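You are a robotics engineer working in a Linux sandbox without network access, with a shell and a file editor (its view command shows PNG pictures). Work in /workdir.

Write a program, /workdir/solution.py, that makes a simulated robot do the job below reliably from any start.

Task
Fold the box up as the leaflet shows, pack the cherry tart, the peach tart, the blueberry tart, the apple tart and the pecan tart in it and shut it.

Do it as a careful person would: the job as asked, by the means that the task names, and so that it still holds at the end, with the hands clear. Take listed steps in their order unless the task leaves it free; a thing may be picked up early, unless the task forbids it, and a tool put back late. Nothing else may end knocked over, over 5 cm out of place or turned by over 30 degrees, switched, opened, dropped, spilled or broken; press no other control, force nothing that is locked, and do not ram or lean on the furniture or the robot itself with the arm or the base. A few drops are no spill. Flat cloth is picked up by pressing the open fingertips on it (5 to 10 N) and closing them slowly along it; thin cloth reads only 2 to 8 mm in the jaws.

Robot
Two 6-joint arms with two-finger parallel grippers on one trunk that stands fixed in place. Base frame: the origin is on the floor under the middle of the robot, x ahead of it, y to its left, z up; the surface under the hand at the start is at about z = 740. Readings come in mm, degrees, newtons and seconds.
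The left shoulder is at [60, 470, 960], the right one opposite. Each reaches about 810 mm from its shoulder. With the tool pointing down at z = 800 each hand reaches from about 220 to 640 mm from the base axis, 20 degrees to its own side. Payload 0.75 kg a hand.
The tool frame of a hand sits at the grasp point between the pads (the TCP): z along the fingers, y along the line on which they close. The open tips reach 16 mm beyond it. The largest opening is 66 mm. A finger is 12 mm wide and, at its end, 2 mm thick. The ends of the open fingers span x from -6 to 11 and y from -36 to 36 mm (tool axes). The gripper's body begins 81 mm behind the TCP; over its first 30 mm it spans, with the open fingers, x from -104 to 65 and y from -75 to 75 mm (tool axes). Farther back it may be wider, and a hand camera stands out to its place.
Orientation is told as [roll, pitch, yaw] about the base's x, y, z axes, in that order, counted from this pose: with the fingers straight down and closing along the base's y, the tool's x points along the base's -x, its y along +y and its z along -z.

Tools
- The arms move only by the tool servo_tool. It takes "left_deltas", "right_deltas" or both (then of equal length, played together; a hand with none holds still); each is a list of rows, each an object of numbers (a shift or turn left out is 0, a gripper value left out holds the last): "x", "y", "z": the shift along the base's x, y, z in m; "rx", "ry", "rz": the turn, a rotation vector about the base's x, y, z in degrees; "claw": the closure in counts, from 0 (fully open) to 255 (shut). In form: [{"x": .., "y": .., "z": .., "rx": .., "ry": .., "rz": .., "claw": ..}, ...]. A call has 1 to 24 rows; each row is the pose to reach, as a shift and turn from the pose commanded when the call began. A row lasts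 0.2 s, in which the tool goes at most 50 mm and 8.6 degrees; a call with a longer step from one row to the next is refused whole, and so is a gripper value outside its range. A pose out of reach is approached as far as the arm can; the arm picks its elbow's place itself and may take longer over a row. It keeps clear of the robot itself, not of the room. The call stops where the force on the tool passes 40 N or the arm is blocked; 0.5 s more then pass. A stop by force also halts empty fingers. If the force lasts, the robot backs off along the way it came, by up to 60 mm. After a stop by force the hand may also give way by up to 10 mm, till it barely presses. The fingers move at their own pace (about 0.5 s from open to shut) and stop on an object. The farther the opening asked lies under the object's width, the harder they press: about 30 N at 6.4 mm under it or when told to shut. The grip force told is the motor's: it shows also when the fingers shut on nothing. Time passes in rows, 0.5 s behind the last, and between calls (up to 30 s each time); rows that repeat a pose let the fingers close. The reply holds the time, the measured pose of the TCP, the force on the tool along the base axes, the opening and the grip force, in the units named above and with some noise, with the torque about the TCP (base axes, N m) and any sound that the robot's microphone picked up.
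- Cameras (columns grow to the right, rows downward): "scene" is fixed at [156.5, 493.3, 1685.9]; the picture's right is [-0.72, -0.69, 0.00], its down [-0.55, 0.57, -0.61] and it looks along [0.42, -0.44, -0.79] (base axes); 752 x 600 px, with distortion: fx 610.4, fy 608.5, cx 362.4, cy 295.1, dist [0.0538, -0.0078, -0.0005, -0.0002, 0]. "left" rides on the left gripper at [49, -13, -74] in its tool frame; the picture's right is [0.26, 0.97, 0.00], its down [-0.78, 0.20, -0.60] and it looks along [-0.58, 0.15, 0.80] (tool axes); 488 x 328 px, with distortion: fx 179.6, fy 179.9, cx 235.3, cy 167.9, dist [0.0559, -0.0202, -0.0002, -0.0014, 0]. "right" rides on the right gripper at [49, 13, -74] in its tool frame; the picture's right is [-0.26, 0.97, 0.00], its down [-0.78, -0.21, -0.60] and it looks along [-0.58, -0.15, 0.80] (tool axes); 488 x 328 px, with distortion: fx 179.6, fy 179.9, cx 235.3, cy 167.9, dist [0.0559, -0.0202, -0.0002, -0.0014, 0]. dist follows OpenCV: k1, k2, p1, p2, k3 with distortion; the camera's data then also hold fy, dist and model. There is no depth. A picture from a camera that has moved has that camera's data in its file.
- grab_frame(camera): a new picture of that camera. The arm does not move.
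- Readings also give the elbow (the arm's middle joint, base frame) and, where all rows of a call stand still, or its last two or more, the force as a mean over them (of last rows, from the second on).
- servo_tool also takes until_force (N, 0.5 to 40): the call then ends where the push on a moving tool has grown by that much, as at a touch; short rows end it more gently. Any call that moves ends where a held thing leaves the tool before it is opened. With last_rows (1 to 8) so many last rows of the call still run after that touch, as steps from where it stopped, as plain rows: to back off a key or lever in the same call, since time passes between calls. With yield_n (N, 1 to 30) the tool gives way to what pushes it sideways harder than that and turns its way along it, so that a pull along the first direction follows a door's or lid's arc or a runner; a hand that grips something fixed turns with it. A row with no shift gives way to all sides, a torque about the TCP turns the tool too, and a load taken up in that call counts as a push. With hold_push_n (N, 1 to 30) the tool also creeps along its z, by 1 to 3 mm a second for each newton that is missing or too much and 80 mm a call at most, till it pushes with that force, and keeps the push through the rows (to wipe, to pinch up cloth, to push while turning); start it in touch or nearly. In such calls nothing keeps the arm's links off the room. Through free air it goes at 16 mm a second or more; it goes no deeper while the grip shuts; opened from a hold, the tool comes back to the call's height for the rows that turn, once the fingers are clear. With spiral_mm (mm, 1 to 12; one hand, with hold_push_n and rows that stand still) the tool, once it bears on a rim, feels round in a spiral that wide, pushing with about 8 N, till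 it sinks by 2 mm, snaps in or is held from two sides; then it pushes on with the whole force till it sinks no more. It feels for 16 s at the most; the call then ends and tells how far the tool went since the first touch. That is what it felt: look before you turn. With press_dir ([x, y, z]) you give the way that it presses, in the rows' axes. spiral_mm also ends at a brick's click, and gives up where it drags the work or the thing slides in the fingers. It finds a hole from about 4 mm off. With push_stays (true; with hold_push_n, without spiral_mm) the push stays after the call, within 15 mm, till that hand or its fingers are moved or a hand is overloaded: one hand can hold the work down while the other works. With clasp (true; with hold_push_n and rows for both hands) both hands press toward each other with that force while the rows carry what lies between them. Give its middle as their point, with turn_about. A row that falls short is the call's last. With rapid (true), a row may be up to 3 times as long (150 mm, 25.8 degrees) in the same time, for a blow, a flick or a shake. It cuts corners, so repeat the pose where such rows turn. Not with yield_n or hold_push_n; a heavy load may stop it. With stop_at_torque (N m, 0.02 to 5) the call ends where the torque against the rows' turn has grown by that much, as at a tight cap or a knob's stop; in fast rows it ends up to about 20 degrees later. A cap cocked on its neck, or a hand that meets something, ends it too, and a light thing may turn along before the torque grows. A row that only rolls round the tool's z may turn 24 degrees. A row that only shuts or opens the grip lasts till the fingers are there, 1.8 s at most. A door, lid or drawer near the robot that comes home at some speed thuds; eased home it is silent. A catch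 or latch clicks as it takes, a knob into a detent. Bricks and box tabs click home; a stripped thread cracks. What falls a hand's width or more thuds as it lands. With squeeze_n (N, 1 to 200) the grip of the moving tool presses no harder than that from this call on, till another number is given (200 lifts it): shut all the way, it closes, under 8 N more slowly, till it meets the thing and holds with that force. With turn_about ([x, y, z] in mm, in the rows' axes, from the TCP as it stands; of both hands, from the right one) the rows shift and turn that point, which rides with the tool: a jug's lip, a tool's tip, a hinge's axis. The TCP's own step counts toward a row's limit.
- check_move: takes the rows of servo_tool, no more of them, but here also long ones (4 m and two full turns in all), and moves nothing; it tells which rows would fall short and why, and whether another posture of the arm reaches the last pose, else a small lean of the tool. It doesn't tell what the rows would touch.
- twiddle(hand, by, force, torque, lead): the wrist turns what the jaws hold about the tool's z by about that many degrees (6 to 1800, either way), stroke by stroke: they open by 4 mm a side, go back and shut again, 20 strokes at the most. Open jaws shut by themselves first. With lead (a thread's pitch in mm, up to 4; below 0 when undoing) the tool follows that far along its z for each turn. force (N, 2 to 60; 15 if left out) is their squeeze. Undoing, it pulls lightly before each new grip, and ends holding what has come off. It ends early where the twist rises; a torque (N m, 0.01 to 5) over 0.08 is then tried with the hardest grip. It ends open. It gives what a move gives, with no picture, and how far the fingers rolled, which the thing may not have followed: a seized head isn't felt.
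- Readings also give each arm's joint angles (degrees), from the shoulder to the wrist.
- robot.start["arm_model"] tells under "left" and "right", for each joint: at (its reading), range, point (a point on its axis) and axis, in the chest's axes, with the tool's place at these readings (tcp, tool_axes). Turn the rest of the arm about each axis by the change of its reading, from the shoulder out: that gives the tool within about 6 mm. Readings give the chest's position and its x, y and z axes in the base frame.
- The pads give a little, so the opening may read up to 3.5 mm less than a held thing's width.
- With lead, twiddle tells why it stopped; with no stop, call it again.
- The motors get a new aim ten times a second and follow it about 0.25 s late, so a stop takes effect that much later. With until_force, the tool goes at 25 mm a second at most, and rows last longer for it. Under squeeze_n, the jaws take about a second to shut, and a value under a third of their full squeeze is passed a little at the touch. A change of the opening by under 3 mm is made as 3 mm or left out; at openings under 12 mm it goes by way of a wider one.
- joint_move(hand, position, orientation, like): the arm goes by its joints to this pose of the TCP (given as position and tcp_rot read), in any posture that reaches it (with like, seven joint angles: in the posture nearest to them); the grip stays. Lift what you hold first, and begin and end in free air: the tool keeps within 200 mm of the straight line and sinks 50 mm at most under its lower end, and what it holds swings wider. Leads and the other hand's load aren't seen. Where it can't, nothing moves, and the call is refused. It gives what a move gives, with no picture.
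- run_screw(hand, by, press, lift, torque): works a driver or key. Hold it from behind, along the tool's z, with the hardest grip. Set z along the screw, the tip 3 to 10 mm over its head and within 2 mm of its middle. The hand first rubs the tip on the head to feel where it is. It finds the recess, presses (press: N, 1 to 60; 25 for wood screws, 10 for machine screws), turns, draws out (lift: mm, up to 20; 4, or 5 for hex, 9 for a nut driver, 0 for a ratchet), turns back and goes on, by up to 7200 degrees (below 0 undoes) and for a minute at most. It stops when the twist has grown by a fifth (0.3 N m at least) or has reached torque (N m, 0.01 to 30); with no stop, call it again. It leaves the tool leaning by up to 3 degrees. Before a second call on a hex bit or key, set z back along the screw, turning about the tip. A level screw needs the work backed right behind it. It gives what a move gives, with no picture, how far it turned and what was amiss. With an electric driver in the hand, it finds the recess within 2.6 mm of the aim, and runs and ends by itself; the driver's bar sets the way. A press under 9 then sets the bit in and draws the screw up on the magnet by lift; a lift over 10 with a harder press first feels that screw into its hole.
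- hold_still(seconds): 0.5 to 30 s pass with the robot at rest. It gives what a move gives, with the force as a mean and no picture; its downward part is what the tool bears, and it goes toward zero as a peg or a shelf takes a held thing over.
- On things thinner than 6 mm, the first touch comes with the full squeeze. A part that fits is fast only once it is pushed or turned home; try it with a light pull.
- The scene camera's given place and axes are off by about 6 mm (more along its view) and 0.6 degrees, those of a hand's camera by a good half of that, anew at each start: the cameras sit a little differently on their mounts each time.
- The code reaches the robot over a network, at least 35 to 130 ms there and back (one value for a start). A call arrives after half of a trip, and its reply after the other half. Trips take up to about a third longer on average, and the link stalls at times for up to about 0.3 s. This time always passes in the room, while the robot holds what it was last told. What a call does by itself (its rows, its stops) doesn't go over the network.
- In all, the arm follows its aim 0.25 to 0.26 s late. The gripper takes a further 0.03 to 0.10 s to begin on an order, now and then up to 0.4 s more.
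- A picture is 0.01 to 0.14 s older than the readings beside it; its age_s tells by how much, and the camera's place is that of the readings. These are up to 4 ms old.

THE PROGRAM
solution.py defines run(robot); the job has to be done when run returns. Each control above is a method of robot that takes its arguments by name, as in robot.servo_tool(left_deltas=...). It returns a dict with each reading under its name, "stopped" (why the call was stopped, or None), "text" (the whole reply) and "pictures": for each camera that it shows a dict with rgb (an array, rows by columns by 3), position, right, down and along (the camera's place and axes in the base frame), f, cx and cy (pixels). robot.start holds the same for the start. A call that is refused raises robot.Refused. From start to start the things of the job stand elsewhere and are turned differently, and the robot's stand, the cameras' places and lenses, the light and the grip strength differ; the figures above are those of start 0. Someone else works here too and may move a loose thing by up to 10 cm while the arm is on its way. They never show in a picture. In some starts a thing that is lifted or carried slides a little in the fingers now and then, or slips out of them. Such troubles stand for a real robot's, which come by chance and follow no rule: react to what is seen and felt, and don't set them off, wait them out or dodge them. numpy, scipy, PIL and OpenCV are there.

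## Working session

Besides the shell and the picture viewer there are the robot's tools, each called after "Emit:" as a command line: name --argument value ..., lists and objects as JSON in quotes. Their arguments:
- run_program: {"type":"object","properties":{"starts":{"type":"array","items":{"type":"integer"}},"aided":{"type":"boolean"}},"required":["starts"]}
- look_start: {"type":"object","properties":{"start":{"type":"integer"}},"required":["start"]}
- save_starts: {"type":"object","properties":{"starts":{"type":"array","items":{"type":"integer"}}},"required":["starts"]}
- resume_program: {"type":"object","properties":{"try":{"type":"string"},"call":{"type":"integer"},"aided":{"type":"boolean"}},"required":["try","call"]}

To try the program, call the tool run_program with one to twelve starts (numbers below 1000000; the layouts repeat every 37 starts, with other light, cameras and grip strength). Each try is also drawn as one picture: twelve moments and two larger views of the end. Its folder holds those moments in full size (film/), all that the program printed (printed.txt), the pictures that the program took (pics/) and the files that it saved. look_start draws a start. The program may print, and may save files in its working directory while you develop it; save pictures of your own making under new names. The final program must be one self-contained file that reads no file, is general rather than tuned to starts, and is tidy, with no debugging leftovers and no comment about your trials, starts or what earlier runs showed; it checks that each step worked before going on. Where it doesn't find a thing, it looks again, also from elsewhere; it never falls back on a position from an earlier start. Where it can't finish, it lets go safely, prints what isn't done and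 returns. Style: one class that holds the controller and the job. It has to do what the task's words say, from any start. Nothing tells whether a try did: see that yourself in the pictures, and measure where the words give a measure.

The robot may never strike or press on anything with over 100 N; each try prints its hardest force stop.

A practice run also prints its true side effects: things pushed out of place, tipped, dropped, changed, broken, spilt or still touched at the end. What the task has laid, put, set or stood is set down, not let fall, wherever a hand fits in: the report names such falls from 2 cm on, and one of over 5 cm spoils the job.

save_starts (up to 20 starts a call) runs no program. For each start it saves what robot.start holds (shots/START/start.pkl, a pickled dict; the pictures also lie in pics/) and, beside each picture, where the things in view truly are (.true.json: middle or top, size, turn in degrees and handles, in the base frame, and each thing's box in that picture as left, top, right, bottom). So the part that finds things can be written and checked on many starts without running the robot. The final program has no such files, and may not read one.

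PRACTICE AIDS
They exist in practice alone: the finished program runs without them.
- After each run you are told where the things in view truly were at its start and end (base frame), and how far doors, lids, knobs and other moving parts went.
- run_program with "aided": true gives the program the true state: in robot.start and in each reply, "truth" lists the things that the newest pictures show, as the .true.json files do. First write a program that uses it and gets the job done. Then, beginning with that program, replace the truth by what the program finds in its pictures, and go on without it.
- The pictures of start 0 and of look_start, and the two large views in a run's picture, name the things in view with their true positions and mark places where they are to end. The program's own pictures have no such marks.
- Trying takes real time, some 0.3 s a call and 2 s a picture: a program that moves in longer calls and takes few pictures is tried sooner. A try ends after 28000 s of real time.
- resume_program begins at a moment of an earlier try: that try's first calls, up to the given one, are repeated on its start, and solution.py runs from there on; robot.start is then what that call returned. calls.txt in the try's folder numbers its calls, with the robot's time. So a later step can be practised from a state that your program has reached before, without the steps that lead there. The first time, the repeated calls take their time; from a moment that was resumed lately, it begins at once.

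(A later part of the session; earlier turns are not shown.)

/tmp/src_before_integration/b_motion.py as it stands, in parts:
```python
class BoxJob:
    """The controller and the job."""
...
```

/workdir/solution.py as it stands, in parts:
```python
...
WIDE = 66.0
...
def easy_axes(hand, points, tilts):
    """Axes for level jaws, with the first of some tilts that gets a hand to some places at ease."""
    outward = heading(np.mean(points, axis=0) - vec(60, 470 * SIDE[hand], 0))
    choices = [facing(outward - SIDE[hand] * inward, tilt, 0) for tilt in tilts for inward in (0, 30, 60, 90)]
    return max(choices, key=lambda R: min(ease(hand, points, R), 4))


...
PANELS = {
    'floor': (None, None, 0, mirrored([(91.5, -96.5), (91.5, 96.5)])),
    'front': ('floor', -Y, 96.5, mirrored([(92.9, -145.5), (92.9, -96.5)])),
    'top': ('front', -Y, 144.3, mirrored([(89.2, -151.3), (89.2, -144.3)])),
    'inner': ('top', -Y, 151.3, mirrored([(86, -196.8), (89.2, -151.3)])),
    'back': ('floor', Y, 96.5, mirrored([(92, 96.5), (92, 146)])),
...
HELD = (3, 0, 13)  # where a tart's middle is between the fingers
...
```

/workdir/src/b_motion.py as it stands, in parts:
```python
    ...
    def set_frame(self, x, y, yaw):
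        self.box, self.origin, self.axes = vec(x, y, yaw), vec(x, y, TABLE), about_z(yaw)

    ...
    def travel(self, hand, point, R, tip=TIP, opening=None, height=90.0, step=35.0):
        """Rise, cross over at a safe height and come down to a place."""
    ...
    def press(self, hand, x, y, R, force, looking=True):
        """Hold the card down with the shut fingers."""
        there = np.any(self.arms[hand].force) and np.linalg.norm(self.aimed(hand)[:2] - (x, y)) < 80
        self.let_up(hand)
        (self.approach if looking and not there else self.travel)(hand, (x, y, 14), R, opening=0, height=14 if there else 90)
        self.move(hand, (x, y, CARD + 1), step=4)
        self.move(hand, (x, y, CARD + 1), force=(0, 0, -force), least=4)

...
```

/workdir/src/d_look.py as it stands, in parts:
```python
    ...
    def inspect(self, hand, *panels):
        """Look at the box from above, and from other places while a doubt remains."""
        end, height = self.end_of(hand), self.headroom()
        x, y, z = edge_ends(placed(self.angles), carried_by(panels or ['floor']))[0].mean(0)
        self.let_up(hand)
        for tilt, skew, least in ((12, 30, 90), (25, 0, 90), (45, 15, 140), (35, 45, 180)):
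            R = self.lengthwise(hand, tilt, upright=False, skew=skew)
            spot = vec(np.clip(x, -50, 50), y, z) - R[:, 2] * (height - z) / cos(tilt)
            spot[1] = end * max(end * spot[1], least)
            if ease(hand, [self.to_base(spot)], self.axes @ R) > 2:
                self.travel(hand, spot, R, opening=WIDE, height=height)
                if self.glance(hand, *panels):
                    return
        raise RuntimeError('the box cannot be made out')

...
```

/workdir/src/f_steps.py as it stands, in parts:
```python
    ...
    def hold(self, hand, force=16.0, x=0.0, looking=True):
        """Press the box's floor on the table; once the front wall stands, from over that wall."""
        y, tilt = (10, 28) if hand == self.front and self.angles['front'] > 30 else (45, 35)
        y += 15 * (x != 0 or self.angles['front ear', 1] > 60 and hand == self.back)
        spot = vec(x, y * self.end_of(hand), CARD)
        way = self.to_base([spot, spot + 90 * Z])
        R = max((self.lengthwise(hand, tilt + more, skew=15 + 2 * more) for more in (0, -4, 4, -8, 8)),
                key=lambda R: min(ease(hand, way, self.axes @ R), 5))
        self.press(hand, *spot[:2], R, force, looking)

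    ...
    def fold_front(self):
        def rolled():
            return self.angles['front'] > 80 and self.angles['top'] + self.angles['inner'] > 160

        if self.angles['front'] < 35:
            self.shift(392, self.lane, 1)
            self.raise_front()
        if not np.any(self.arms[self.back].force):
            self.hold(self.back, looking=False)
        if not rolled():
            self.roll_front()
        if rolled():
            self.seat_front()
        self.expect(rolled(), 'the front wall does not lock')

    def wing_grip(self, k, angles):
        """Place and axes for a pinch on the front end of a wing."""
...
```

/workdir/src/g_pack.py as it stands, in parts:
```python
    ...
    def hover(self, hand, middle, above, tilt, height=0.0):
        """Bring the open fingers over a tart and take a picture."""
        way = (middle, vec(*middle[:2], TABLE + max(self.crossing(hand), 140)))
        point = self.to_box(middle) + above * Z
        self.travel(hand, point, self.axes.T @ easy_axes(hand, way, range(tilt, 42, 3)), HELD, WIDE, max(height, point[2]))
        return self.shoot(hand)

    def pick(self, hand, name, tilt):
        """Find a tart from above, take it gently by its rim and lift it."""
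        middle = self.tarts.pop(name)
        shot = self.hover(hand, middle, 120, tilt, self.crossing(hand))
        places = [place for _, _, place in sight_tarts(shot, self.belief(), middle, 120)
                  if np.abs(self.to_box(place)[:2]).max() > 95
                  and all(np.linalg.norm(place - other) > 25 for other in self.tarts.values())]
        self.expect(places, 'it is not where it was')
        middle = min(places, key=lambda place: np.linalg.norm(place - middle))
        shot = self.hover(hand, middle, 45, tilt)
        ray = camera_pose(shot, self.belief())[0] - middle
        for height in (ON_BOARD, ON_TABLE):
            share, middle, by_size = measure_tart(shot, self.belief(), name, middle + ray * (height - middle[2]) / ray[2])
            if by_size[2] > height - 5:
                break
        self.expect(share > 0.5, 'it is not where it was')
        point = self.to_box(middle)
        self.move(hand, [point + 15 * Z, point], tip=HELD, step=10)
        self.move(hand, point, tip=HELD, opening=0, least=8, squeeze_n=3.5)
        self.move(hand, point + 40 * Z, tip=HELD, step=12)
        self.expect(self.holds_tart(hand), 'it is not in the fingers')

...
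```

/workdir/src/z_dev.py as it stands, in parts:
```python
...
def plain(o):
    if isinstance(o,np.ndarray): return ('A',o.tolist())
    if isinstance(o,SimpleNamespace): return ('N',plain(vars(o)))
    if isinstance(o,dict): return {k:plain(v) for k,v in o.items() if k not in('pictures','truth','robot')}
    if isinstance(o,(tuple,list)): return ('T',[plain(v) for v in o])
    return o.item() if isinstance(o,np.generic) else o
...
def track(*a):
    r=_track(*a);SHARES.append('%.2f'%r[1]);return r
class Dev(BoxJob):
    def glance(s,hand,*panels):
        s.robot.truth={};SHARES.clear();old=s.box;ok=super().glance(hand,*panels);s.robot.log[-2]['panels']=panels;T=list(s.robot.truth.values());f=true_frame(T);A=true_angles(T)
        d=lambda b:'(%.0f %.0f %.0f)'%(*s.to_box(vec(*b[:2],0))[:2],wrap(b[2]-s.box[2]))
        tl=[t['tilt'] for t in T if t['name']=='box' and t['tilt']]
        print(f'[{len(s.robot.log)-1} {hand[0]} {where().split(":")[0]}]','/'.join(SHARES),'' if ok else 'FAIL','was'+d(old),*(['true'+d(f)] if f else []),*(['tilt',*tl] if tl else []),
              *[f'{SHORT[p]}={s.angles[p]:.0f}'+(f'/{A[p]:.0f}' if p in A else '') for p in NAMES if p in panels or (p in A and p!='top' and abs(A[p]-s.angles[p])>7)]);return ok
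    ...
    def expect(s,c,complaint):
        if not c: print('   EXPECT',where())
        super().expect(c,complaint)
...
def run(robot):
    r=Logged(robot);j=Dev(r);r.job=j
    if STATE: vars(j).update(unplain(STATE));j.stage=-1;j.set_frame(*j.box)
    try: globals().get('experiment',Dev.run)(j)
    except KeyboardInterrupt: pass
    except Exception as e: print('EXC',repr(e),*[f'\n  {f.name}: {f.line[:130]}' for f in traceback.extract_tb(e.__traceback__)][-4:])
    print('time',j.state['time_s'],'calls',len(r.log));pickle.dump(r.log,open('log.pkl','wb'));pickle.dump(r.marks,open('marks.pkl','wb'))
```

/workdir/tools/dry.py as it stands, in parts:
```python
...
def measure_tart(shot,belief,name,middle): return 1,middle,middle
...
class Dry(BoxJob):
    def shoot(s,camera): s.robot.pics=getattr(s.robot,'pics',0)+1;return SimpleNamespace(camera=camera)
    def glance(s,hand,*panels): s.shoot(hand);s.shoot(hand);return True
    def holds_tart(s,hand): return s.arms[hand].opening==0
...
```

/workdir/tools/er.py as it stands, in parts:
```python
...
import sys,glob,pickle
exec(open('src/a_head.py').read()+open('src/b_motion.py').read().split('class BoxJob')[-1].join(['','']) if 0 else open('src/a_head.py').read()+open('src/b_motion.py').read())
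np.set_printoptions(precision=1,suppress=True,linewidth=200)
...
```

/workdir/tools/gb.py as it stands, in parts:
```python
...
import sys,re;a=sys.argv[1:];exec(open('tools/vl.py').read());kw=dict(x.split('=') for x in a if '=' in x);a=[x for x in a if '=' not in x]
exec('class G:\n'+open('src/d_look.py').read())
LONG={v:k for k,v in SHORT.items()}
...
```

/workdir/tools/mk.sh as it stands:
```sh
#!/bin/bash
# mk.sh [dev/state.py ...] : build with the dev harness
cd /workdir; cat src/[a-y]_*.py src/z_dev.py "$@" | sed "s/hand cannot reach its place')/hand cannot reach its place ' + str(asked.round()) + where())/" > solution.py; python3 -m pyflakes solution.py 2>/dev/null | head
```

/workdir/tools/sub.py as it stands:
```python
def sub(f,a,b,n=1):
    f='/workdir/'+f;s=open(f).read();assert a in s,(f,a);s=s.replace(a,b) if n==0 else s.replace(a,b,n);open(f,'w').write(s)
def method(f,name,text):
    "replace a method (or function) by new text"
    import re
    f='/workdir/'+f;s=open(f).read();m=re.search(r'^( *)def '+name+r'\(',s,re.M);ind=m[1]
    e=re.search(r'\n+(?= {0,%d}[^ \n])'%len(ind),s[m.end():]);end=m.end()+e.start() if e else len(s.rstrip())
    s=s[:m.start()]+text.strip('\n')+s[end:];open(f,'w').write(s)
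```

```bash
cd /workdir; cat > /tmp/e.py <<'EOF'
exec(open('tools/sub.py').read())
method('src/d_look.py','glance','''
    def glance(self, hand, *panels, leniency=0.0):
        """Find the box and the angles of some panels from where a hand stands.  Tells if they were plain."""
        belief, share = track([self.shoot(hand), self.shoot('scene')], self.belief(), panels)
        if share + leniency < (0.62 if panels else 0.55):
            return False
        self.set_frame(*belief['box'])
        self.angles = {panel: belief[panel] for panel in PANELS}
        return True
''')
sub('src/d_look.py',"for tilt, skew, least in ((12, 30, 90), (25, 0, 90), (45, 15, 140), (35, 45, 180)):",
 "for number, (tilt, skew, least) in enumerate(((12, 30, 90), (25, 0, 90), (45, 15, 140), (35, 45, 180))):")
sub('src/d_look.py',"""                if self.glance(hand, *panels):
                    return""","""                if self.glance(hand, *panels, leniency=0.035 * number):
                    return""")
sub('src/z_dev.py',"def glance(s,hand,*panels):","def glance(s,hand,*panels,**k):")
sub('src/z_dev.py',"super().glance(hand,*panels)","super().glance(hand,*panels,**k)")
sub('src/f_steps.py',"""        y, tilt = (10, 28) if hand == self.front and self.angles['front'] > 30 else (45, 35)
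        y += 15 * (x != 0 or self.angles['front ear', 1] > 60 and hand == self.back)
""","""        if hand == self.front:
            y, tilt = (10, 28) if self.angles['front'] > 30 else (45, 35)
        else:
            y, tilt = (60, 35) if x or self.angles['front ear', 1] > 60 else (45, 35)
""")
sub('src/f_steps.py',"""        self.expect(rolled(), 'the front wall does not lock')
""","""        self.expect(rolled(), 'the front wall does not lock')
        self.angles.update(top=87, inner=92)
""")
sub('src/b_motion.py',"""        (self.approach if looking and not there else self.travel)(hand, (x, y, 14), R, opening=0, height=14 if there else 90)
""","""        go = self.approach if looking and not there else self.travel
        go(hand, (x, y, 14), R, opening=0, height=14 if there else 90)
""")
sub('src/g_pack.py',"""        self.travel(hand, point, self.axes.T @ easy_axes(hand, way, range(tilt, 42, 3)), HELD, WIDE, max(height, point[2]))
""","""        R = self.axes.T @ easy_axes(hand, way, range(tilt, 42, 3))
        self.travel(hand, point, R, HELD, WIDE, max(height, point[2]))
""")
sub('src/g_pack.py',"""            share, middle, by_size = measure_tart(shot, self.belief(), name, middle + ray * (height - middle[2]) / ray[2])
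""","""            guess = middle + ray * (height - middle[2]) / ray[2]
            share, middle, by_size = measure_tart(shot, self.belief(), name, guess)
""")
EOF
python3 /tmp/e.py; awk 'length>120{print FILENAME":"FNR": "length}' src/[a-y]_*.py; cat > tools/final.sh <<'EOF'
#!/bin/bash
cd /workdir; { cat src/[a-y]_*.py; printf '\n\ndef run(robot):\n    BoxJob(robot).run()\n'; } > solution.py; python3 -m pyflakes solution.py; python3 -m py_compile solution.py; wc -l solution.py
EOF
chmod +x tools/final.sh; tools/mk.sh; python3 tools/dry.py 2 5 2>&1 | tail -8; cat tools/ev.py
```

```text
                        ~~~~~~~~~~~~~^^^^^^^^^^^^^^^^^
  File "solution.py", line 1024, in shift
    self.inspect(self.front)
    ~~~~~~~~~~~~^^^^^^^^^^^^
  File "solution.py", line 923, in inspect
    if self.glance(hand, *panels, leniency=0.035 * number):
       ~~~~~~~~~~~^^^^^^^^^^^^^^^^^^^^^^^^^^^^^^^^^^^^^^^^
TypeError: Dry.glance() got an unexpected keyword argument 'leniency'
"ev.py run : the events of each start"
import sys,glob,re
for d in sorted(glob.glob('/workdir/runs/'+sys.argv[1]+'*')):
    T=open(d+'/out.txt').read().split('\n');print('##',d.split('/')[-1],T[-2],'in box:',sum('in box [' in l for l in T),'clicks',sum('click' in l for l in T),'lifts',sum('lift_ear]' in l and 'FE' in l for l in T),'wings',*re.findall(r'inspect\].*W[+-]=(\d+)','\n'.join(T)),'slides',sum('slide_tray]' in l for l in T))
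    for l in T:
        w=re.search(r'was\((\S+) (\S+) (\S+)\)',l);big=w and (max(abs(float(w[1])),abs(float(w[2])))>13 or abs(float(w[3]))>5)
        bad=[m for m in re.findall(r' ([\w+-]+)=(-?\d+)/(-?\d+)',l) if abs(int(m[1])-int(m[2]))>6 and m[0]!='inner']
        if re.search(r'FAIL|Trying|EXPECT|Not done|EXC|tilt',l) or '!' in l and not re.search('squeeze_wing.*left the tool|click',l) or big or bad: print('  ',l[:150])
```

```bash
cd /workdir; sed -i 's/def glance(s,hand,\*panels)/def glance(s,hand,*panels,**k)/; s/def glance(s,hand,\*p)/def glance(s,hand,*p,**k)/; s/def glance(s,\*a)/def glance(s,*a,**k)/' tools/dry.py; grep -n "def glance" tools/dry.py; python3 tools/dry.py 2 5 2>&1 | tail -8; tools/mk.sh
```

```text
68:    def glance(s,hand,*panels,**k): s.shoot(hand);s.shoot(hand);return True
2 [70, 20] 
5 [105, 50] 
```

Emit:
run_program --starts '[10,11,12,14,18,19,20,21,24,25,26,28]' --aided true

```text
start 10: the program ran to its end; ended at 1151 s after 695 calls; force stops 0; side effects: none; picture: runs/067_start10/film.png
truly, at the start (base frame, mm): box middle [392.0, -23.0, 741.0], turned 148.0 degrees; cherry tart middle [326.0, -444.0, 760.0], turned -176.0 degrees; box inside top [391.0, -24.0, 743.0], turned 148.0 degrees; peach tart middle [326.0, -534.0, 760.0], turned -136.0 degrees; blueberry tart middle [336.0, -624.0, 760.0], turned -96.0 degrees; apple tart middle [399.0, 405.0, 760.0], turned -94.0 degrees; pecan tart middle [350.0, 324.0, 760.0], turned -54.0 degrees; box right side middle [294.0, 38.0, 741.0], turned to 0.0 degrees (shut 90.0, open 0.0); box right front ear middle [358.0, 142.0, 741.0], turned to -0.0 degrees (shut 90.0, open 0.0); box front wall middle [456.0, 80.0, 741.0], turned to -0.0 degrees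 (shut 90.0, open 0.0); box left lid wing middle [356.0, -282.0, 741.0], turned to 0.0 degrees (shut 90.0, open 0.0); box wall top middle [470.0, 103.0, 741.0], turned to -0.0 degrees (shut 90.0, open 0.0); box inner wall middle [484.0, 126.0, 741.0], turned to 0.0 degrees (shut 90.0, open 0.0); box lid flap middle [209.0, -318.0, 741.0], turned to 0.0 degrees (shut 90.0, open 0.0); box lid middle [268.0, -224.0, 741.0], turned to 0.0 degrees (shut 90.0, open 0.0); box right back ear middle [231.0, -65.0, 741.0], turned to 0.0 degrees (shut 90.0, open 0.0)
truly, at the end (base frame, mm): box inside top [404.0, 17.0, 743.0], turned 180.0 degrees; cooling board middle [375.0, 365.0, 745.0], turned 146.0 degrees; box wall top middle [404.0, 113.0, 790.0], turned to 87.5 degrees (shut 90.0, open 0.0); box front wall middle [404.0, 116.0, 766.0], turned to 89.4 degrees (shut 90.0, open 0.0); box inner wall middle [404.0, 109.0, 766.0], turned to 91.6 degrees (shut 90.0, open 0.0); box lid flap middle [404.0, 104.0, 765.0], turned to 85.8 degrees (shut 90.0, open 0.0); cooling board middle [329.0, -534.0, 745.0], turned -176.0 degrees; box back wall middle [404.0, -79.0, 766.0], turned to 87.5 degrees (shut 90.0, open 0.0); box lid middle [404.0, 12.0, 787.0], turned to 93.9 degrees (shut 90.0, open 0.0); box right side middle [312.0, 19.0, 766.0], turned to 89.7 degrees (shut 90.0, open 0.0); box right lid wing middle [318.0, 15.0, 768.0], turned to 94.4 degrees (shut 90.0, open 0.0); box left side middle [496.0, 19.0, 766.0], turned to 89.4 degrees (shut 90.0, open 0.0)
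truly, parts that move: box right side turns from 90 (shut) to 0 (open) degrees: 0 at the start, 0 to 150.1 on the way, 89.7 at the end; box right front ear turns from 90 (shut) to 0 (open) degrees: -0 at the start, -43.2 to 147.1 on the way, 89.6 at the end; box front wall turns from 90 (shut) to 0 (open) degrees: -0 at the start, -2.3 to 90.7 on the way, 89.4 at the end; box left lid wing turns from 90 (shut) to 0 (open) degrees: 0 at the start, 0 to 154.4 on the way, 92.2 at the end; box wall top turns from 90 (shut) to 0 (open) degrees: -0 at the start, -0 to 97.5 on the way, 87.5 at the end; box inner wall turns from 90 (shut) to 0 (open) degrees: 0 at the start, 0 to 109.1 on the way, 91.6 at the end; box lid flap turns from 90 (shut) to 0 (open) degrees: 0 at the start, -6.5 to 114.9 on the way, 85.8 at the end; box lid turns from 90 (shut) to 0 (open) degrees: 0 at the start, -5 to 93.9 on the way, 93.9 at the end

start 11: the program ran to its end; ended at 1140 s after 669 calls; force stops 0; side effects: none; picture: runs/067_start11/film.png
truly, at the start (base frame, mm): box middle [415.0, 126.0, 741.0], turned 176.0 degrees; cherry tart middle [499.0, -315.0, 760.0], turned 148.0 degrees; box inside top [415.0, 125.0, 743.0], turned 176.0 degrees; peach tart middle [447.0, -388.0, 760.0], turned -172.0 degrees; blueberry tart middle [403.0, -467.0, 760.0], turned -132.0 degrees; apple tart middle [424.0, 452.0, 760.0], turned 61.0 degrees; pecan tart middle [503.0, 504.0, 760.0], turned 101.0 degrees; box front wall middle [423.0, 247.0, 741.0], turned to -0.0 degrees (shut 90.0, open 0.0); box right front ear middle [308.0, 257.0, 741.0], turned to -0.0 degrees (shut 90.0, open 0.0); box right side middle [299.0, 134.0, 741.0], turned to 0.0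 degrees (shut 90.0, open 0.0); box wall top middle [425.0, 274.0, 741.0], turned to -0.0 degrees (shut 90.0, open 0.0); box inner wall middle [427.0, 301.0, 741.0], turned to 0.0 degrees (shut 90.0, open 0.0); box right lid wing middle [292.0, -105.0, 741.0], turned to 0.0 degrees (shut 90.0, open 0.0); box left front ear middle [539.0, 240.0, 741.0], turned to -0.0 degrees (shut 90.0, open 0.0); box left side middle [530.0, 118.0, 741.0], turned to 0.0 degrees (shut 90.0, open 0.0); box lid middle [398.0, -109.0, 741.0], turned to 0.0 degrees (shut 90.0, open 0.0)
truly, at the end (base frame, mm): box wall top middle [400.0, 168.0, 790.0], turned to 84.9 degrees (shut 90.0, open 0.0); cooling board middle [449.0, -390.0, 745.0], turned 148.0 degrees; box front wall middle [400.0, 172.0, 766.0], turned to 89.4 degrees (shut 90.0, open 0.0); box inner wall middle [400.0, 165.0, 766.0], turned to 94.2 degrees (shut 90.0, open 0.0); box lid flap middle [400.0, 160.0, 767.0], turned to 86.4 degrees (shut 90.0, open 0.0); cooling board middle [463.0, 478.0, 745.0], turned -59.0 degrees; box lid middle [400.0, 68.0, 788.0], turned to 93.3 degrees (shut 90.0, open 0.0); box right lid wing middle [315.0, 70.0, 769.0], turned to 95.2 degrees (shut 90.0, open 0.0); box right side middle [308.0, 74.0, 766.0], turned to 89.3 degrees (shut 90.0, open 0.0); box left side middle [492.0, 75.0, 766.0], turned to 89.9 degrees (shut 90.0, open 0.0); box back wall middle [400.0, -23.0, 766.0], turned to 87.4 degrees (shut 90.0, open 0.0)
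truly, parts that move: box front wall turns from 90 (shut) to 0 (open) degrees: -0 at the start, -1.1 to 90.6 on the way, 89.4 at the end; box right front ear turns from 90 (shut) to 0 (open) degrees: -0 at the start, -31.6 to 144.3 on the way, 89.6 at the end; box right side turns from 90 (shut) to 0 (open) degrees: 0 at the start, 0 to 147.2 on the way, 89.3 at the end; box wall top turns from 90 (shut) to 0 (open) degrees: -0 at the start, -0.2 to 97.5 on the way, 84.9 at the end; box inner wall turns from 90 (shut) to 0 (open) degrees: 0 at the start, 0 to 109.9 on the way, 94.2 at the end; box right lid wing turns from 90 (shut) to 0 (open) degrees: 0 at the start, 0 to 159.9 on the way, 95.2 at the end; box left front ear turns from 90 (shut) to 0 (open) degrees: -0 at the start, -61.3 to 151.5 on the way, 89.6 at the end; box left side turns from 90 (shut) to 0 (open) degrees: 0 at the start, 0 to 155.5 on the way, 89.9 at the end

start 12: the program ran to its end; ended at 1195 s after 677 calls; force stops 0; side effects: none; picture: runs/067_start12/film.png
truly, at the start (base frame, mm): box middle [364.0, -73.0, 741.0], turned 170.0 degrees; cherry tart middle [444.0, -499.0, 760.0], turned -79.0 degrees; box inside top [363.0, -75.0, 743.0], turned 170.0 degrees; peach tart middle [533.0, -487.0, 760.0], turned -39.0 degrees; blueberry tart middle [621.0, -467.0, 760.0], turned 1.0 degrees; apple tart middle [441.0, 477.0, 760.0], turned -110.0 degrees; pecan tart middle [371.0, 414.0, 760.0], turned -70.0 degrees; box left back ear middle [455.0, -212.0, 741.0], turned to 0.0 degrees (shut 90.0, open 0.0); box wall top middle [391.0, 73.0, 741.0], turned to -0.0 degrees (shut 90.0, open 0.0); box left lid wing middle [424.0, -328.0, 741.0],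 turned to 0.0 degrees (shut 90.0, open 0.0); box inner wall middle [395.0, 99.0, 741.0], turned to 0.0 degrees (shut 90.0, open 0.0); box front wall middle [386.0, 46.0, 741.0], turned to -0.0 degrees (shut 90.0, open 0.0); box right front ear middle [272.0, 68.0, 741.0], turned to -0.0 degrees (shut 90.0, open 0.0); box back wall middle [342.0, -192.0, 741.0], turned to -0.0 degrees (shut 90.0, open 0.0); box lid middle [321.0, -305.0, 741.0], turned to 0.0 degrees (shut 90.0, open 0.0); box left side middle [477.0, -94.0, 741.0], turned to 0.0 degrees (shut 90.0, open 0.0)
truly, at the end (base frame, mm): box inside top [403.0, 16.0, 743.0], turned -180.0 degrees; cooling board middle [406.0, 445.0, 745.0], turned 130.0 degrees; box wall top middle [403.0, 111.0, 790.0], turned to 87.9 degrees (shut 90.0, open 0.0); box front wall middle [403.0, 115.0, 766.0], turned to 89.4 degrees (shut 90.0, open 0.0); box inner wall middle [403.0, 108.0, 766.0], turned to 91.2 degrees (shut 90.0, open 0.0); box lid flap middle [403.0, 103.0, 765.0], turned to 85.8 degrees (shut 90.0, open 0.0); cooling board middle [533.0, -484.0, 745.0], turned -79.0 degrees; box back wall middle [403.0, -80.0, 766.0], turned to 87.5 degrees (shut 90.0, open 0.0); box lid middle [403.0, 11.0, 787.0], turned to 93.9 degrees (shut 90.0, open 0.0); box right side middle [312.0, 18.0, 766.0], turned to 90.1 degrees (shut 90.0, open 0.0); box right lid wing middle [315.0, 13.0, 768.0], turned to 88.2 degrees (shut 90.0, open 0.0); box left side middle [494.0, 18.0, 766.0], turned to 90.1 degrees (shut 90.0, open 0.0)
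truly, parts that move: box left back ear turns from 90 (shut) to 0 (open) degrees: 0 at the start, -53.5 to 150.7 on the way, 89.4 at the end; box wall top turns from 90 (shut) to 0 (open) degrees: -0 at the start, -0 to 97.4 on the way, 87.9 at the end; box left lid wing turns from 90 (shut) to 0 (open) degrees: 0 at the start, 0 to 157.5 on the way, 91.8 at the end; box inner wall turns from 90 (shut) to 0 (open) degrees: 0 at the start, 0 to 110.2 on the way, 91.2 at the end; box front wall turns from 90 (shut) to 0 (open) degrees: -0 at the start, -2.2 to 90.6 on the way, 89.4 at the end; box right front ear turns from 90 (shut) to 0 (open) degrees: -0 at the start, -40.3 to 148.2 on the way, 89.6 at the end; box back wall turns from 90 (shut) to 0 (open) degrees: -0 at the start, -0.3 to 90.5 on the way, 87.5 at the end; box lid turns from 90 (shut) to 0 (open) degrees: 0 at the start, -5.6 to 93.9 on the way, 93.9 at the end

start 14: the program ran to its end; ended at 1145 s after 648 calls; force stops 0; side effects: none; picture: runs/067_start14/film.png
truly, at the start (base frame, mm): box middle [428.0, 88.0, 741.0], turned 176.0 degrees; cherry tart middle [621.0, -509.0, 760.0], turned 3.0 degrees; box inside top [428.0, 86.0, 743.0], turned 176.0 degrees; peach tart middle [621.0, -419.0, 760.0], turned 43.0 degrees; blueberry tart middle [612.0, -329.0, 760.0], turned 83.0 degrees; apple tart middle [390.0, 517.0, 760.0], turned -90.0 degrees; pecan tart middle [347.0, 434.0, 760.0], turned -50.0 degrees; box right side middle [313.0, 96.0, 741.0], turned to 0.0 degrees (shut 90.0, open 0.0); box right front ear middle [322.0, 219.0, 741.0], turned to -0.0 degrees (shut 90.0, open 0.0); box front wall middle [437.0, 208.0, 741.0], turned to -0.0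 degrees (shut 90.0, open 0.0); box right lid wing middle [305.0, -143.0, 741.0], turned to 0.0 degrees (shut 90.0, open 0.0); box wall top middle [439.0, 236.0, 741.0], turned to -0.0 degrees (shut 90.0, open 0.0); box right back ear middle [304.0, -23.0, 741.0], turned to 0.0 degrees (shut 90.0, open 0.0); box lid middle [411.0, -148.0, 741.0], turned to 0.0 degrees (shut 90.0, open 0.0); box inner wall middle [441.0, 262.0, 741.0], turned to 0.0 degrees (shut 90.0, open 0.0); box back wall middle [419.0, -33.0, 741.0], turned to -0.0 degrees (shut 90.0, open 0.0)
truly, at the end (base frame, mm): box inside top [404.0, 20.0, 743.0], turned 179.0 degrees; cooling board middle [368.0, 476.0, 745.0], turned 150.0 degrees; box wall top middle [405.0, 116.0, 790.0], turned to 84.6 degrees (shut 90.0, open 0.0); box front wall middle [406.0, 119.0, 766.0], turned to 89.4 degrees (shut 90.0, open 0.0); box inner wall middle [405.0, 112.0, 767.0], turned to 94.6 degrees (shut 90.0, open 0.0); box lid flap middle [405.0, 107.0, 766.0], turned to 85.9 degrees (shut 90.0, open 0.0); box back wall middle [403.0, -75.0, 766.0], turned to 87.5 degrees (shut 90.0, open 0.0); cooling board middle [618.0, -419.0, 745.0], turned 3.0 degrees; box lid middle [404.0, 15.0, 787.0], turned to 93.8 degrees (shut 90.0, open 0.0); box right side middle [312.0, 23.0, 766.0], turned to 89.5 degrees (shut 90.0, open 0.0); box right lid wing middle [319.0, 19.0, 769.0], turned to 95.6 degrees (shut 90.0, open 0.0); leaflet middle [714.0, 177.0, 873.0], turned -85.0 degrees; box left side middle [496.0, 21.0, 766.0], turned to 90.2 degrees (shut 90.0, open 0.0); box left lid wing middle [491.0, 17.0, 769.0], turned to 91.1 degrees (shut 90.0, open 0.0)
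truly, parts that move: box right side turns from 90 (shut) to 0 (open) degrees: 0 at the start, 0 to 150.9 on the way, 89.5 at the end; box right front ear turns from 90 (shut) to 0 (open) degrees: -0 at the start, -46 to 149.1 on the way, 89.6 at the end; box front wall turns from 90 (shut) to 0 (open) degrees: -0 at the start, -2.5 to 90.6 on the way, 89.4 at the end; box right lid wing turns from 90 (shut) to 0 (open) degrees: 0 at the start, 0 to 161.8 on the way, 95.6 at the end; box wall top turns from 90 (shut) to 0 (open) degrees: -0 at the start, -0 to 97.5 on the way, 84.6 at the end; box right back ear turns from 90 (shut) to 0 (open) degrees: 0 at the start, -45.5 to 150.8 on the way, 89.4 at the end; box lid turns from 90 (shut) to 0 (open) degrees: 0 at the start, -4.1 to 93.8 on the way, 93.8 at the end; box inner wall turns from 90 (shut) to 0 (open) degrees: 0 at the start, 0 to 110.1 on the way, 94.6 at the end

start 18: the program ran to its end; ended at 1168 s after 681 calls; force stops 0; side effects: none; picture: runs/067_start18/film.png
truly, at the start (base frame, mm): box middle [474.0, 28.0, 741.0], turned 159.0 degrees; cherry tart middle [329.0, -426.0, 760.0], turned -71.0 degrees; box inside top [474.0, 26.0, 743.0], turned 159.0 degrees; peach tart middle [416.0, -401.0, 760.0], turned -31.0 degrees; blueberry tart middle [500.0, -369.0, 760.0], turned 9.0 degrees; apple tart middle [546.0, 442.0, 760.0], turned 59.0 degrees; pecan tart middle [627.0, 491.0, 760.0], turned 99.0 degrees; box right side middle [366.0, 69.0, 741.0], turned to 0.0 degrees (shut 90.0, open 0.0); box right front ear middle [410.0, 183.0, 741.0], turned to -0.0 degrees (shut 90.0, open 0.0); box right back ear middle [323.0, -43.0, 741.0], turned to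 0.0 degrees (shut 90.0, open 0.0); box right lid wing middle [290.0, -158.0, 741.0], turned to 0.0 degrees (shut 90.0, open 0.0); box front wall middle [517.0, 141.0, 741.0], turned to -0.0 degrees (shut 90.0, open 0.0); box wall top middle [527.0, 166.0, 741.0], turned to -0.0 degrees (shut 90.0, open 0.0); box inner wall middle [537.0, 191.0, 741.0], turned to 0.0 degrees (shut 90.0, open 0.0); box lid middle [390.0, -193.0, 741.0], turned to 0.0 degrees (shut 90.0, open 0.0); box back wall middle [431.0, -85.0, 741.0], turned to -0.0 degrees (shut 90.0, open 0.0)
truly, at the end (base frame, mm): box inside top [408.0, 24.0, 743.0], turned -180.0 degrees; cooling board middle [415.0, -399.0, 745.0], turned -71.0 degrees; box wall top middle [407.0, 120.0, 790.0], turned to 86.5 degrees (shut 90.0, open 0.0); box front wall middle [407.0, 123.0, 766.0], turned to 89.4 degrees (shut 90.0, open 0.0); box inner wall middle [407.0, 116.0, 766.0], turned to 92.6 degrees (shut 90.0, open 0.0); box lid flap middle [407.0, 111.0, 767.0], turned to 86.2 degrees (shut 90.0, open 0.0); cooling board middle [586.0, 467.0, 745.0], turned -61.0 degrees; box back wall middle [408.0, -72.0, 766.0], turned to 87.4 degrees (shut 90.0, open 0.0); box lid middle [408.0, 19.0, 788.0], turned to 93.5 degrees (shut 90.0, open 0.0); box right side middle [316.0, 26.0, 766.0], turned to 89.8 degrees (shut 90.0, open 0.0); box right lid wing middle [322.0, 22.0, 769.0], turned to 94.9 degrees (shut 90.0, open 0.0); box left side middle [499.0, 26.0, 766.0], turned to 89.3 degrees (shut 90.0, open 0.0); leaflet middle [763.0, 150.0, 873.0], turned -83.0 degrees
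truly, parts that move: box right side turns from 90 (shut) to 0 (open) degrees: 0 at the start, 0 to 148.6 on the way, 89.8 at the end; box right front ear turns from 90 (shut) to 0 (open) degrees: -0 at the start, -37.6 to 148 on the way, 89.6 at the end; box right back ear turns from 90 (shut) to 0 (open) degrees: 0 at the start, -36.5 to 147.6 on the way, 89.4 at the end; box right lid wing turns from 90 (shut) to 0 (open) degrees: 0 at the start, 0 to 159.2 on the way, 94.9 at the end; box front wall turns from 90 (shut) to 0 (open) degrees: -0 at the start, -2.5 to 90.6 on the way, 89.4 at the end; box wall top turns from 90 (shut) to 0 (open) degrees: -0 at the start, -0 to 97.6 on the way, 86.5 at the end; box inner wall turns from 90 (shut) to 0 (open) degrees: 0 at the start, 0 to 111.4 on the way, 92.6 at the end; box lid turns from 90 (shut) to 0 (open) degrees: 0 at the start, -4.4 to 93.5 on the way, 93.5 at the end

start 19: the program ran to its end; ended at 1223 s after 665 calls; force stops 0; side effects: none; picture: runs/067_start19/film.png
truly, at the start (base frame, mm): box middle [454.0, 65.0, 741.0], turned -178.0 degrees; cherry tart middle [517.0, -561.0, 760.0], turned 28.0 degrees; box inside top [454.0, 63.0, 743.0], turned -178.0 degrees; peach tart middle [480.0, -479.0, 760.0], turned 68.0 degrees; blueberry tart middle [434.0, -401.0, 760.0], turned 108.0 degrees; apple tart middle [501.0, 457.0, 760.0], turned 121.0 degrees; pecan tart middle [495.0, 551.0, 760.0], turned 161.0 degrees; box right front ear middle [334.0, 183.0, 741.0], turned to -0.0 degrees (shut 90.0, open 0.0); box right side middle [338.0, 61.0, 741.0], turned to 0.0 degrees (shut 90.0, open 0.0); box front wall middle [450.0, 186.0, 741.0], turned to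 -0.0 degrees (shut 90.0, open 0.0); box right lid wing middle [356.0, -178.0, 741.0], turned to 0.0 degrees (shut 90.0, open 0.0); box wall top middle [449.0, 213.0, 741.0], turned to -0.0 degrees (shut 90.0, open 0.0); box inner wall middle [448.0, 240.0, 741.0], turned to 0.0 degrees (shut 90.0, open 0.0); box right back ear middle [342.0, -59.0, 741.0], turned to 0.0 degrees (shut 90.0, open 0.0); box lid middle [461.0, -171.0, 741.0], turned to 0.0 degrees (shut 90.0, open 0.0); box back wall middle [458.0, -56.0, 741.0], turned to -0.0 degrees (shut 90.0, open 0.0)
truly, at the end (base frame, mm): box middle [408.0, 26.0, 741.0], turned -180.0 degrees; box inside top [408.0, 25.0, 743.0], turned -180.0 degrees; box wall top middle [408.0, 120.0, 790.0], turned to 85.2 degrees (shut 90.0, open 0.0); cooling board middle [477.0, -481.0, 745.0], turned 28.0 degrees; box front wall middle [408.0, 123.0, 766.0], turned to 89.4 degrees (shut 90.0, open 0.0); box inner wall middle [408.0, 116.0, 766.0], turned to 93.9 degrees (shut 90.0, open 0.0); box lid flap middle [408.0, 112.0, 767.0], turned to 86.3 degrees (shut 90.0, open 0.0); cooling board middle [498.0, 504.0, 745.0], turned 1.0 degrees; box back wall middle [409.0, -71.0, 766.0], turned to 87.4 degrees (shut 90.0, open 0.0); box lid middle [408.0, 19.0, 788.0], turned to 93.4 degrees (shut 90.0, open 0.0); box right lid wing middle [324.0, 22.0, 769.0], turned to 96.9 degrees (shut 90.0, open 0.0); box right side middle [317.0, 26.0, 766.0], turned to 89.9 degrees (shut 90.0, open 0.0); box left lid wing middle [495.0, 23.0, 769.0], turned to 90.6 degrees (shut 90.0, open 0.0); box left side middle [500.0, 27.0, 766.0], turned to 89.8 degrees (shut 90.0, open 0.0)
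truly, parts that move: box right front ear turns from 90 (shut) to 0 (open) degrees: -0 at the start, -44.2 to 147.5 on the way, 89.6 at the end; box right side turns from 90 (shut) to 0 (open) degrees: 0 at the start, 0 to 150.4 on the way, 89.9 at the end; box front wall turns from 90 (shut) to 0 (open) degrees: -0 at the start, -1.8 to 90.5 on the way, 89.4 at the end; box right lid wing turns from 90 (shut) to 0 (open) degrees: 0 at the start, 0 to 162.5 on the way, 96.9 at the end; box wall top turns from 90 (shut) to 0 (open) degrees: -0 at the start, -0 to 97.4 on the way, 85.2 at the end; box inner wall turns from 90 (shut) to 0 (open) degrees: 0 at the start, 0 to 109.9 on the way, 93.9 at the end; box right back ear turns from 90 (shut) to 0 (open) degrees: 0 at the start, -43.7 to 150.6 on the way, 89.4 at the end; box lid turns from 90 (shut) to 0 (open) degrees: 0 at the start, -2.9 to 93.4 on the way, 93.4 at the end

start 20: the program ran to its end; ended at 1253 s after 723 calls; force stops 0; side effects: none; picture: runs/067_start20/film.png
truly, at the start (base frame, mm): box middle [437.0, 105.0, 741.0], turned 150.0 degrees; cherry tart middle [517.0, -355.0, 760.0], turned -169.0 degrees; box inside top [436.0, 103.0, 743.0], turned 150.0 degrees; peach tart middle [529.0, -444.0, 760.0], turned -129.0 degrees; blueberry tart middle [549.0, -532.0, 760.0], turned -89.0 degrees; apple tart middle [552.0, 497.0, 760.0], turned -110.0 degrees; pecan tart middle [483.0, 434.0, 760.0], turned -70.0 degrees; box left lid wing middle [407.0, -155.0, 741.0], turned to 0.0 degrees (shut 90.0, open 0.0); box lid middle [317.0, -99.0, 741.0], turned to 0.0 degrees (shut 90.0, open 0.0); box lid flap middle [261.0, -195.0, 741.0], turned to 0.0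 degrees (shut 90.0, open 0.0); box left back ear middle [475.0, -57.0, 741.0], turned to 0.0 degrees (shut 90.0, open 0.0); box right side middle [337.0, 163.0, 741.0], turned to 0.0 degrees (shut 90.0, open 0.0); box back wall middle [376.0, 1.0, 741.0], turned to -0.0 degrees (shut 90.0, open 0.0); box right back ear middle [276.0, 59.0, 741.0], turned to 0.0 degrees (shut 90.0, open 0.0); box right front ear middle [399.0, 269.0, 741.0], turned to -0.0 degrees (shut 90.0, open 0.0); box right lid wing middle [224.0, -48.0, 741.0], turned to 0.0 degrees (shut 90.0, open 0.0)
truly, at the end (base frame, mm): box inside top [409.0, 36.0, 743.0], turned -180.0 degrees; box wall top middle [409.0, 132.0, 790.0], turned to 86.1 degrees (shut 90.0, open 0.0); box front wall middle [409.0, 135.0, 766.0], turned to 89.4 degrees (shut 90.0, open 0.0); box inner wall middle [409.0, 128.0, 766.0], turned to 93.0 degrees (shut 90.0, open 0.0); box lid flap middle [409.0, 123.0, 766.0], turned to 86.1 degrees (shut 90.0, open 0.0); cooling board middle [517.0, 466.0, 745.0], turned 130.0 degrees; cooling board middle [532.0, -444.0, 745.0], turned -169.0 degrees; box back wall middle [410.0, -60.0, 766.0], turned to 87.5 degrees (shut 90.0, open 0.0); box lid middle [409.0, 31.0, 788.0], turned to 93.6 degrees (shut 90.0, open 0.0); box right side middle [318.0, 38.0, 766.0], turned to 89.8 degrees (shut 90.0, open 0.0); box right lid wing middle [324.0, 34.0, 769.0], turned to 94.8 degrees (shut 90.0, open 0.0); box left lid wing middle [496.0, 34.0, 769.0], turned to 90.2 degrees (shut 90.0, open 0.0); box left side middle [501.0, 38.0, 766.0], turned to 89.4 degrees (shut 90.0, open 0.0)
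truly, parts that move: box left lid wing turns from 90 (shut) to 0 (open) degrees: 0 at the start, 0 to 152.3 on the way, 90.2 at the end; box lid turns from 90 (shut) to 0 (open) degrees: 0 at the start, -4.3 to 93.6 on the way, 93.6 at the end; box lid flap turns from 90 (shut) to 0 (open) degrees: 0 at the start, -6.4 to 114.9 on the way, 86.1 at the end; box left back ear turns from 90 (shut) to 0 (open) degrees: 0 at the start, -26.1 to 147.9 on the way, 89.4 at the end; box right side turns from 90 (shut) to 0 (open) degrees: 0 at the start, 0 to 150 on the way, 89.8 at the end; box back wall turns from 90 (shut) to 0 (open) degrees: -0 at the start, -0.5 to 90.5 on the way, 87.5 at the end; box right back ear turns from 90 (shut) to 0 (open) degrees: 0 at the start, -42 to 145.6 on the way, 89.4 at the end; box right front ear turns from 90 (shut) to 0 (open) degrees: -0 at the start, -42.7 to 148.7 on the way, 89.6 at the end

start 21: the program ran to its end; ended at 1184 s after 702 calls; force stops 1, the hardest at 40 N; side effects: none; picture: runs/067_start21/film.png
truly, at the start (base frame, mm): box middle [476.0, 32.0, 741.0], turned -177.0 degrees; cherry tart middle [409.0, -465.0, 760.0], turned 151.0 degrees; box inside top [476.0, 31.0, 743.0], turned -177.0 degrees; peach tart middle [361.0, -541.0, 760.0], turned -169.0 degrees; blueberry tart middle [321.0, -622.0, 760.0], turned -129.0 degrees; apple tart middle [395.0, 391.0, 760.0], turned -108.0 degrees; pecan tart middle [328.0, 324.0, 760.0], turned -68.0 degrees; box right lid wing middle [381.0, -212.0, 741.0], turned to 0.0 degrees (shut 90.0, open 0.0); box lid flap middle [491.0, -315.0, 741.0], turned to 0.0 degrees (shut 90.0, open 0.0); box right side middle [361.0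, 27.0, 741.0], turned to 0.0 degrees (shut 90.0, open 0.0); box lid middle [487.0, -204.0, 741.0], turned to 0.0 degrees (shut 90.0, open 0.0); box right back ear middle [366.0, -93.0, 741.0], turned to 0.0 degrees (shut 90.0, open 0.0); box right front ear middle [355.0, 149.0, 741.0], turned to -0.0 degrees (shut 90.0, open 0.0); box back wall middle [481.0, -88.0, 741.0], turned to -0.0 degrees (shut 90.0, open 0.0); box front wall middle [471.0, 153.0, 741.0], turned to -0.0 degrees (shut 90.0, open 0.0); box left lid wing middle [592.0, -202.0, 741.0], turned to 0.0 degrees (shut 90.0, open 0.0)
truly, at the end (base frame, mm): box inside top [396.0, 23.0, 743.0], turned -179.0 degrees; cooling board middle [362.0, 357.0, 745.0], turned 132.0 degrees; box wall top middle [395.0, 118.0, 790.0], turned to 88.3 degrees (shut 90.0, open 0.0); box front wall middle [395.0, 121.0, 766.0], turned to 89.4 degrees (shut 90.0, open 0.0); box lid flap middle [395.0, 110.0, 765.0], turned to 85.7 degrees (shut 90.0, open 0.0); cooling board middle [364.0, -543.0, 745.0], turned 151.0 degrees; box back wall middle [398.0, -73.0, 766.0], turned to 87.5 degrees (shut 90.0, open 0.0); box lid middle [397.0, 17.0, 787.0], turned to 94.0 degrees (shut 90.0, open 0.0); box right side middle [305.0, 23.0, 766.0], turned to 89.9 degrees (shut 90.0, open 0.0); box right lid wing middle [312.0, 19.0, 768.0], turned to 96.2 degrees (shut 90.0, open 0.0); box left side middle [488.0, 26.0, 766.0], turned to 89.9 degrees (shut 90.0, open 0.0)
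truly, parts that move: box right lid wing turns from 90 (shut) to 0 (open) degrees: 0 at the start, -0.2 to 161.4 on the way, 96.2 at the end; box lid flap turns from 90 (shut) to 0 (open) degrees: 0 at the start, -8.2 to 115.5 on the way, 85.7 at the end; box right side turns from 90 (shut) to 0 (open) degrees: 0 at the start, 0 to 150.4 on the way, 89.9 at the end; box lid turns from 90 (shut) to 0 (open) degrees: 0 at the start, -4.6 to 94 on the way, 94 at the end; box right back ear turns from 90 (shut) to 0 (open) degrees: 0 at the start, -43.5 to 147.3 on the way, 89.4 at the end; box right front ear turns from 90 (shut) to 0 (open) degrees: -0 at the start, -44.2 to 146.4 on the way, 89.6 at the end; box back wall turns from 90 (shut) to 0 (open) degrees: -0 at the start, -0.4 to 90.5 on the way, 87.5 at the end; box front wall turns from 90 (shut) to 0 (open) degrees: -0 at the start, -3.4 to 90.5 on the way, 89.4 at the end

start 24: the program ran to its end; ended at 1157 s after 632 calls; force stops 0; side effects: none; picture: runs/067_start24/film.png
truly, at the start (base frame, mm): box middle [405.0, 46.0, 741.0], turned -175.0 degrees; cherry tart middle [446.0, -450.0, 760.0], turned -126.0 degrees; box inside top [405.0, 44.0, 743.0], turned -175.0 degrees; peach tart middle [516.0, -506.0, 760.0], turned -86.0 degrees; blueberry tart middle [592.0, -556.0, 760.0], turned -46.0 degrees; apple tart middle [485.0, 422.0, 760.0], turned 87.0 degrees; pecan tart middle [534.0, 502.0, 760.0], turned 127.0 degrees; box right lid wing middle [320.0, -202.0, 741.0], turned to 0.0 degrees (shut 90.0, open 0.0); box lid middle [425.0, -190.0, 741.0], turned to 0.0 degrees (shut 90.0, open 0.0); box lid flap middle [435.0, -300.0, 741.0], turned to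 0.0 degrees (shut 90.0, open 0.0); box right back ear middle [300.0, -84.0, 741.0], turned to 0.0 degrees (shut 90.0, open 0.0); box back wall middle [415.0, -75.0, 741.0], turned to -0.0 degrees (shut 90.0, open 0.0); box left lid wing middle [531.0, -184.0, 741.0], turned to 0.0 degrees (shut 90.0, open 0.0); box right side middle [289.0, 36.0, 741.0], turned to 0.0 degrees (shut 90.0, open 0.0); box right front ear middle [279.0, 158.0, 741.0], turned to -0.0 degrees (shut 90.0, open 0.0); box left back ear middle [530.0, -64.0, 741.0], turned to 0.0 degrees (shut 90.0, open 0.0)
truly, at the end (base frame, mm): box middle [401.0, 28.0, 741.0], turned 179.0 degrees; box inside top [401.0, 27.0, 743.0], turned 179.0 degrees; box wall top middle [402.0, 122.0, 790.0], turned to 89.1 degrees (shut 90.0, open 0.0); box front wall middle [403.0, 125.0, 766.0], turned to 89.4 degrees (shut 90.0, open 0.0); cooling board middle [509.0, 462.0, 745.0], turned -33.0 degrees; box inner wall middle [402.0, 118.0, 766.0], turned to 90.0 degrees (shut 90.0, open 0.0); box lid flap middle [402.0, 114.0, 764.0], turned to 85.5 degrees (shut 90.0, open 0.0); cooling board middle [518.0, -504.0, 745.0], turned -126.0 degrees; box back wall middle [399.0, -69.0, 766.0], turned to 87.6 degrees (shut 90.0, open 0.0); box lid middle [401.0, 21.0, 787.0], turned to 94.2 degrees (shut 90.0, open 0.0); box right side middle [309.0, 30.0, 766.0], turned to 89.5 degrees (shut 90.0, open 0.0); box right lid wing middle [316.0, 26.0, 768.0], turned to 97.1 degrees (shut 90.0, open 0.0); box left side middle [492.0, 27.0, 766.0], turned to 90.0 degrees (shut 90.0, open 0.0); box left lid wing middle [488.0, 23.0, 768.0], turned to 90.1 degrees (shut 90.0, open 0.0)
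truly, parts that move: box right lid wing turns from 90 (shut) to 0 (open) degrees: 0 at the start, 0 to 162.7 on the way, 97.1 at the end; box lid turns from 90 (shut) to 0 (open) degrees: 0 at the start, -4.2 to 94.2 on the way, 94.2 at the end; box lid flap turns from 90 (shut) to 0 (open) degrees: 0 at the start, -6.9 to 120.2 on the way, 85.5 at the end; box right back ear turns from 90 (shut) to 0 (open) degrees: 0 at the start, -47.2 to 151.3 on the way, 89.5 at the end; box back wall turns from 90 (shut) to 0 (open) degrees: -0 at the start, -0.3 to 90.5 on the way, 87.6 at the end; box left lid wing turns from 90 (shut) to 0 (open) degrees: 0 at the start, 0 to 151 on the way, 90.1 at the end; box right side turns from 90 (shut) to 0 (open) degrees: 0 at the start, 0 to 151.3 on the way, 89.5 at the end; box right front ear turns from 90 (shut) to 0 (open) degrees: -0 at the start, -47.7 to 149.1 on the way, 89.6 at the end

start 25: the program ran to its end; ended at 1189 s after 678 calls; force stops 0; side effects: none; picture: runs/067_start25/film.png
truly, at the start (base frame, mm): box middle [412.0, 113.0, 741.0], turned 144.0 degrees; cherry tart middle [633.0, -362.0, 760.0], turned 131.0 degrees; box inside top [411.0, 112.0, 743.0], turned 144.0 degrees; peach tart middle [562.0, -417.0, 760.0], turned 171.0 degrees; blueberry tart middle [496.0, -479.0, 760.0], turned -149.0 degrees; apple tart middle [451.0, 450.0, 760.0], turned 64.0 degrees; pecan tart middle [527.0, 505.0, 760.0], turned 104.0 degrees; box left lid wing middle [357.0, -143.0, 741.0], turned to 0.0 degrees (shut 90.0, open 0.0); box lid middle [273.0, -78.0, 741.0], turned to 0.0 degrees (shut 90.0, open 0.0); box left back ear middle [435.0, -52.0, 741.0], turned to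 0.0 degrees (shut 90.0, open 0.0); box lid flap middle [208.0, -168.0, 741.0], turned to 0.0 degrees (shut 90.0, open 0.0); box right back ear middle [248.0, 84.0, 741.0], turned to 0.0 degrees (shut 90.0, open 0.0); box back wall middle [341.0, 15.0, 741.0], turned to -0.0 degrees (shut 90.0, open 0.0); box right side middle [318.0, 181.0, 741.0], turned to 0.0 degrees (shut 90.0, open 0.0); box right lid wing middle [185.0, -19.0, 741.0], turned to 0.0 degrees (shut 90.0, open 0.0); box left side middle [505.0, 45.0, 741.0], turned to 0.0 degrees (shut 90.0, open 0.0)
truly, at the end (base frame, mm): box middle [403.0, 18.0, 741.0], turned -180.0 degrees; box inside top [403.0, 16.0, 743.0], turned -180.0 degrees; box wall top middle [402.0, 111.0, 790.0], turned to 86.3 degrees (shut 90.0, open 0.0); cooling board middle [489.0, 477.0, 745.0], turned -56.0 degrees; box front wall middle [402.0, 114.0, 766.0], turned to 89.4 degrees (shut 90.0, open 0.0); box inner wall middle [402.0, 107.0, 766.0], turned to 92.9 degrees (shut 90.0, open 0.0); cooling board middle [564.0, -419.0, 745.0], turned 131.0 degrees; box lid flap middle [402.0, 103.0, 766.0], turned to 85.9 degrees (shut 90.0, open 0.0); box back wall middle [403.0, -80.0, 766.0], turned to 87.5 degrees (shut 90.0, open 0.0); box lid middle [403.0, 11.0, 787.0], turned to 93.8 degrees (shut 90.0, open 0.0); box right side middle [311.0, 18.0, 766.0], turned to 89.4 degrees (shut 90.0, open 0.0); box right lid wing middle [317.0, 13.0, 769.0], turned to 95.3 degrees (shut 90.0, open 0.0); box left side middle [494.0, 18.0, 766.0], turned to 89.5 degrees (shut 90.0, open 0.0)
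truly, parts that move: box left lid wing turns from 90 (shut) to 0 (open) degrees: 0 at the start, 0 to 162.6 on the way, 96.7 at the end; box lid turns from 90 (shut) to 0 (open) degrees: 0 at the start, -2.9 to 93.8 on the way, 93.8 at the end; box left back ear turns from 90 (shut) to 0 (open) degrees: 0 at the start, -41.1 to 149.7 on the way, 89.4 at the end; box lid flap turns from 90 (shut) to 0 (open) degrees: 0 at the start, -3.3 to 113.3 on the way, 85.9 at the end; box right back ear turns from 90 (shut) to 0 (open) degrees: 0 at the start, -29.9 to 149.5 on the way, 89.4 at the end; box back wall turns from 90 (shut) to 0 (open) degrees: -0 at the start, -0.1 to 90.5 on the way, 87.5 at the end; box right side turns from 90 (shut) to 0 (open) degrees: 0 at the start, 0 to 147.2 on the way, 89.4 at the end; box right lid wing turns from 90 (shut) to 0 (open) degrees: 0 at the start, -0.1 to 159.6 on the way, 95.3 at the end

start 26: the program ran to its end; ended at 1063 s after 629 calls; force stops 0; side effects: none; picture: runs/067_start26/film.png
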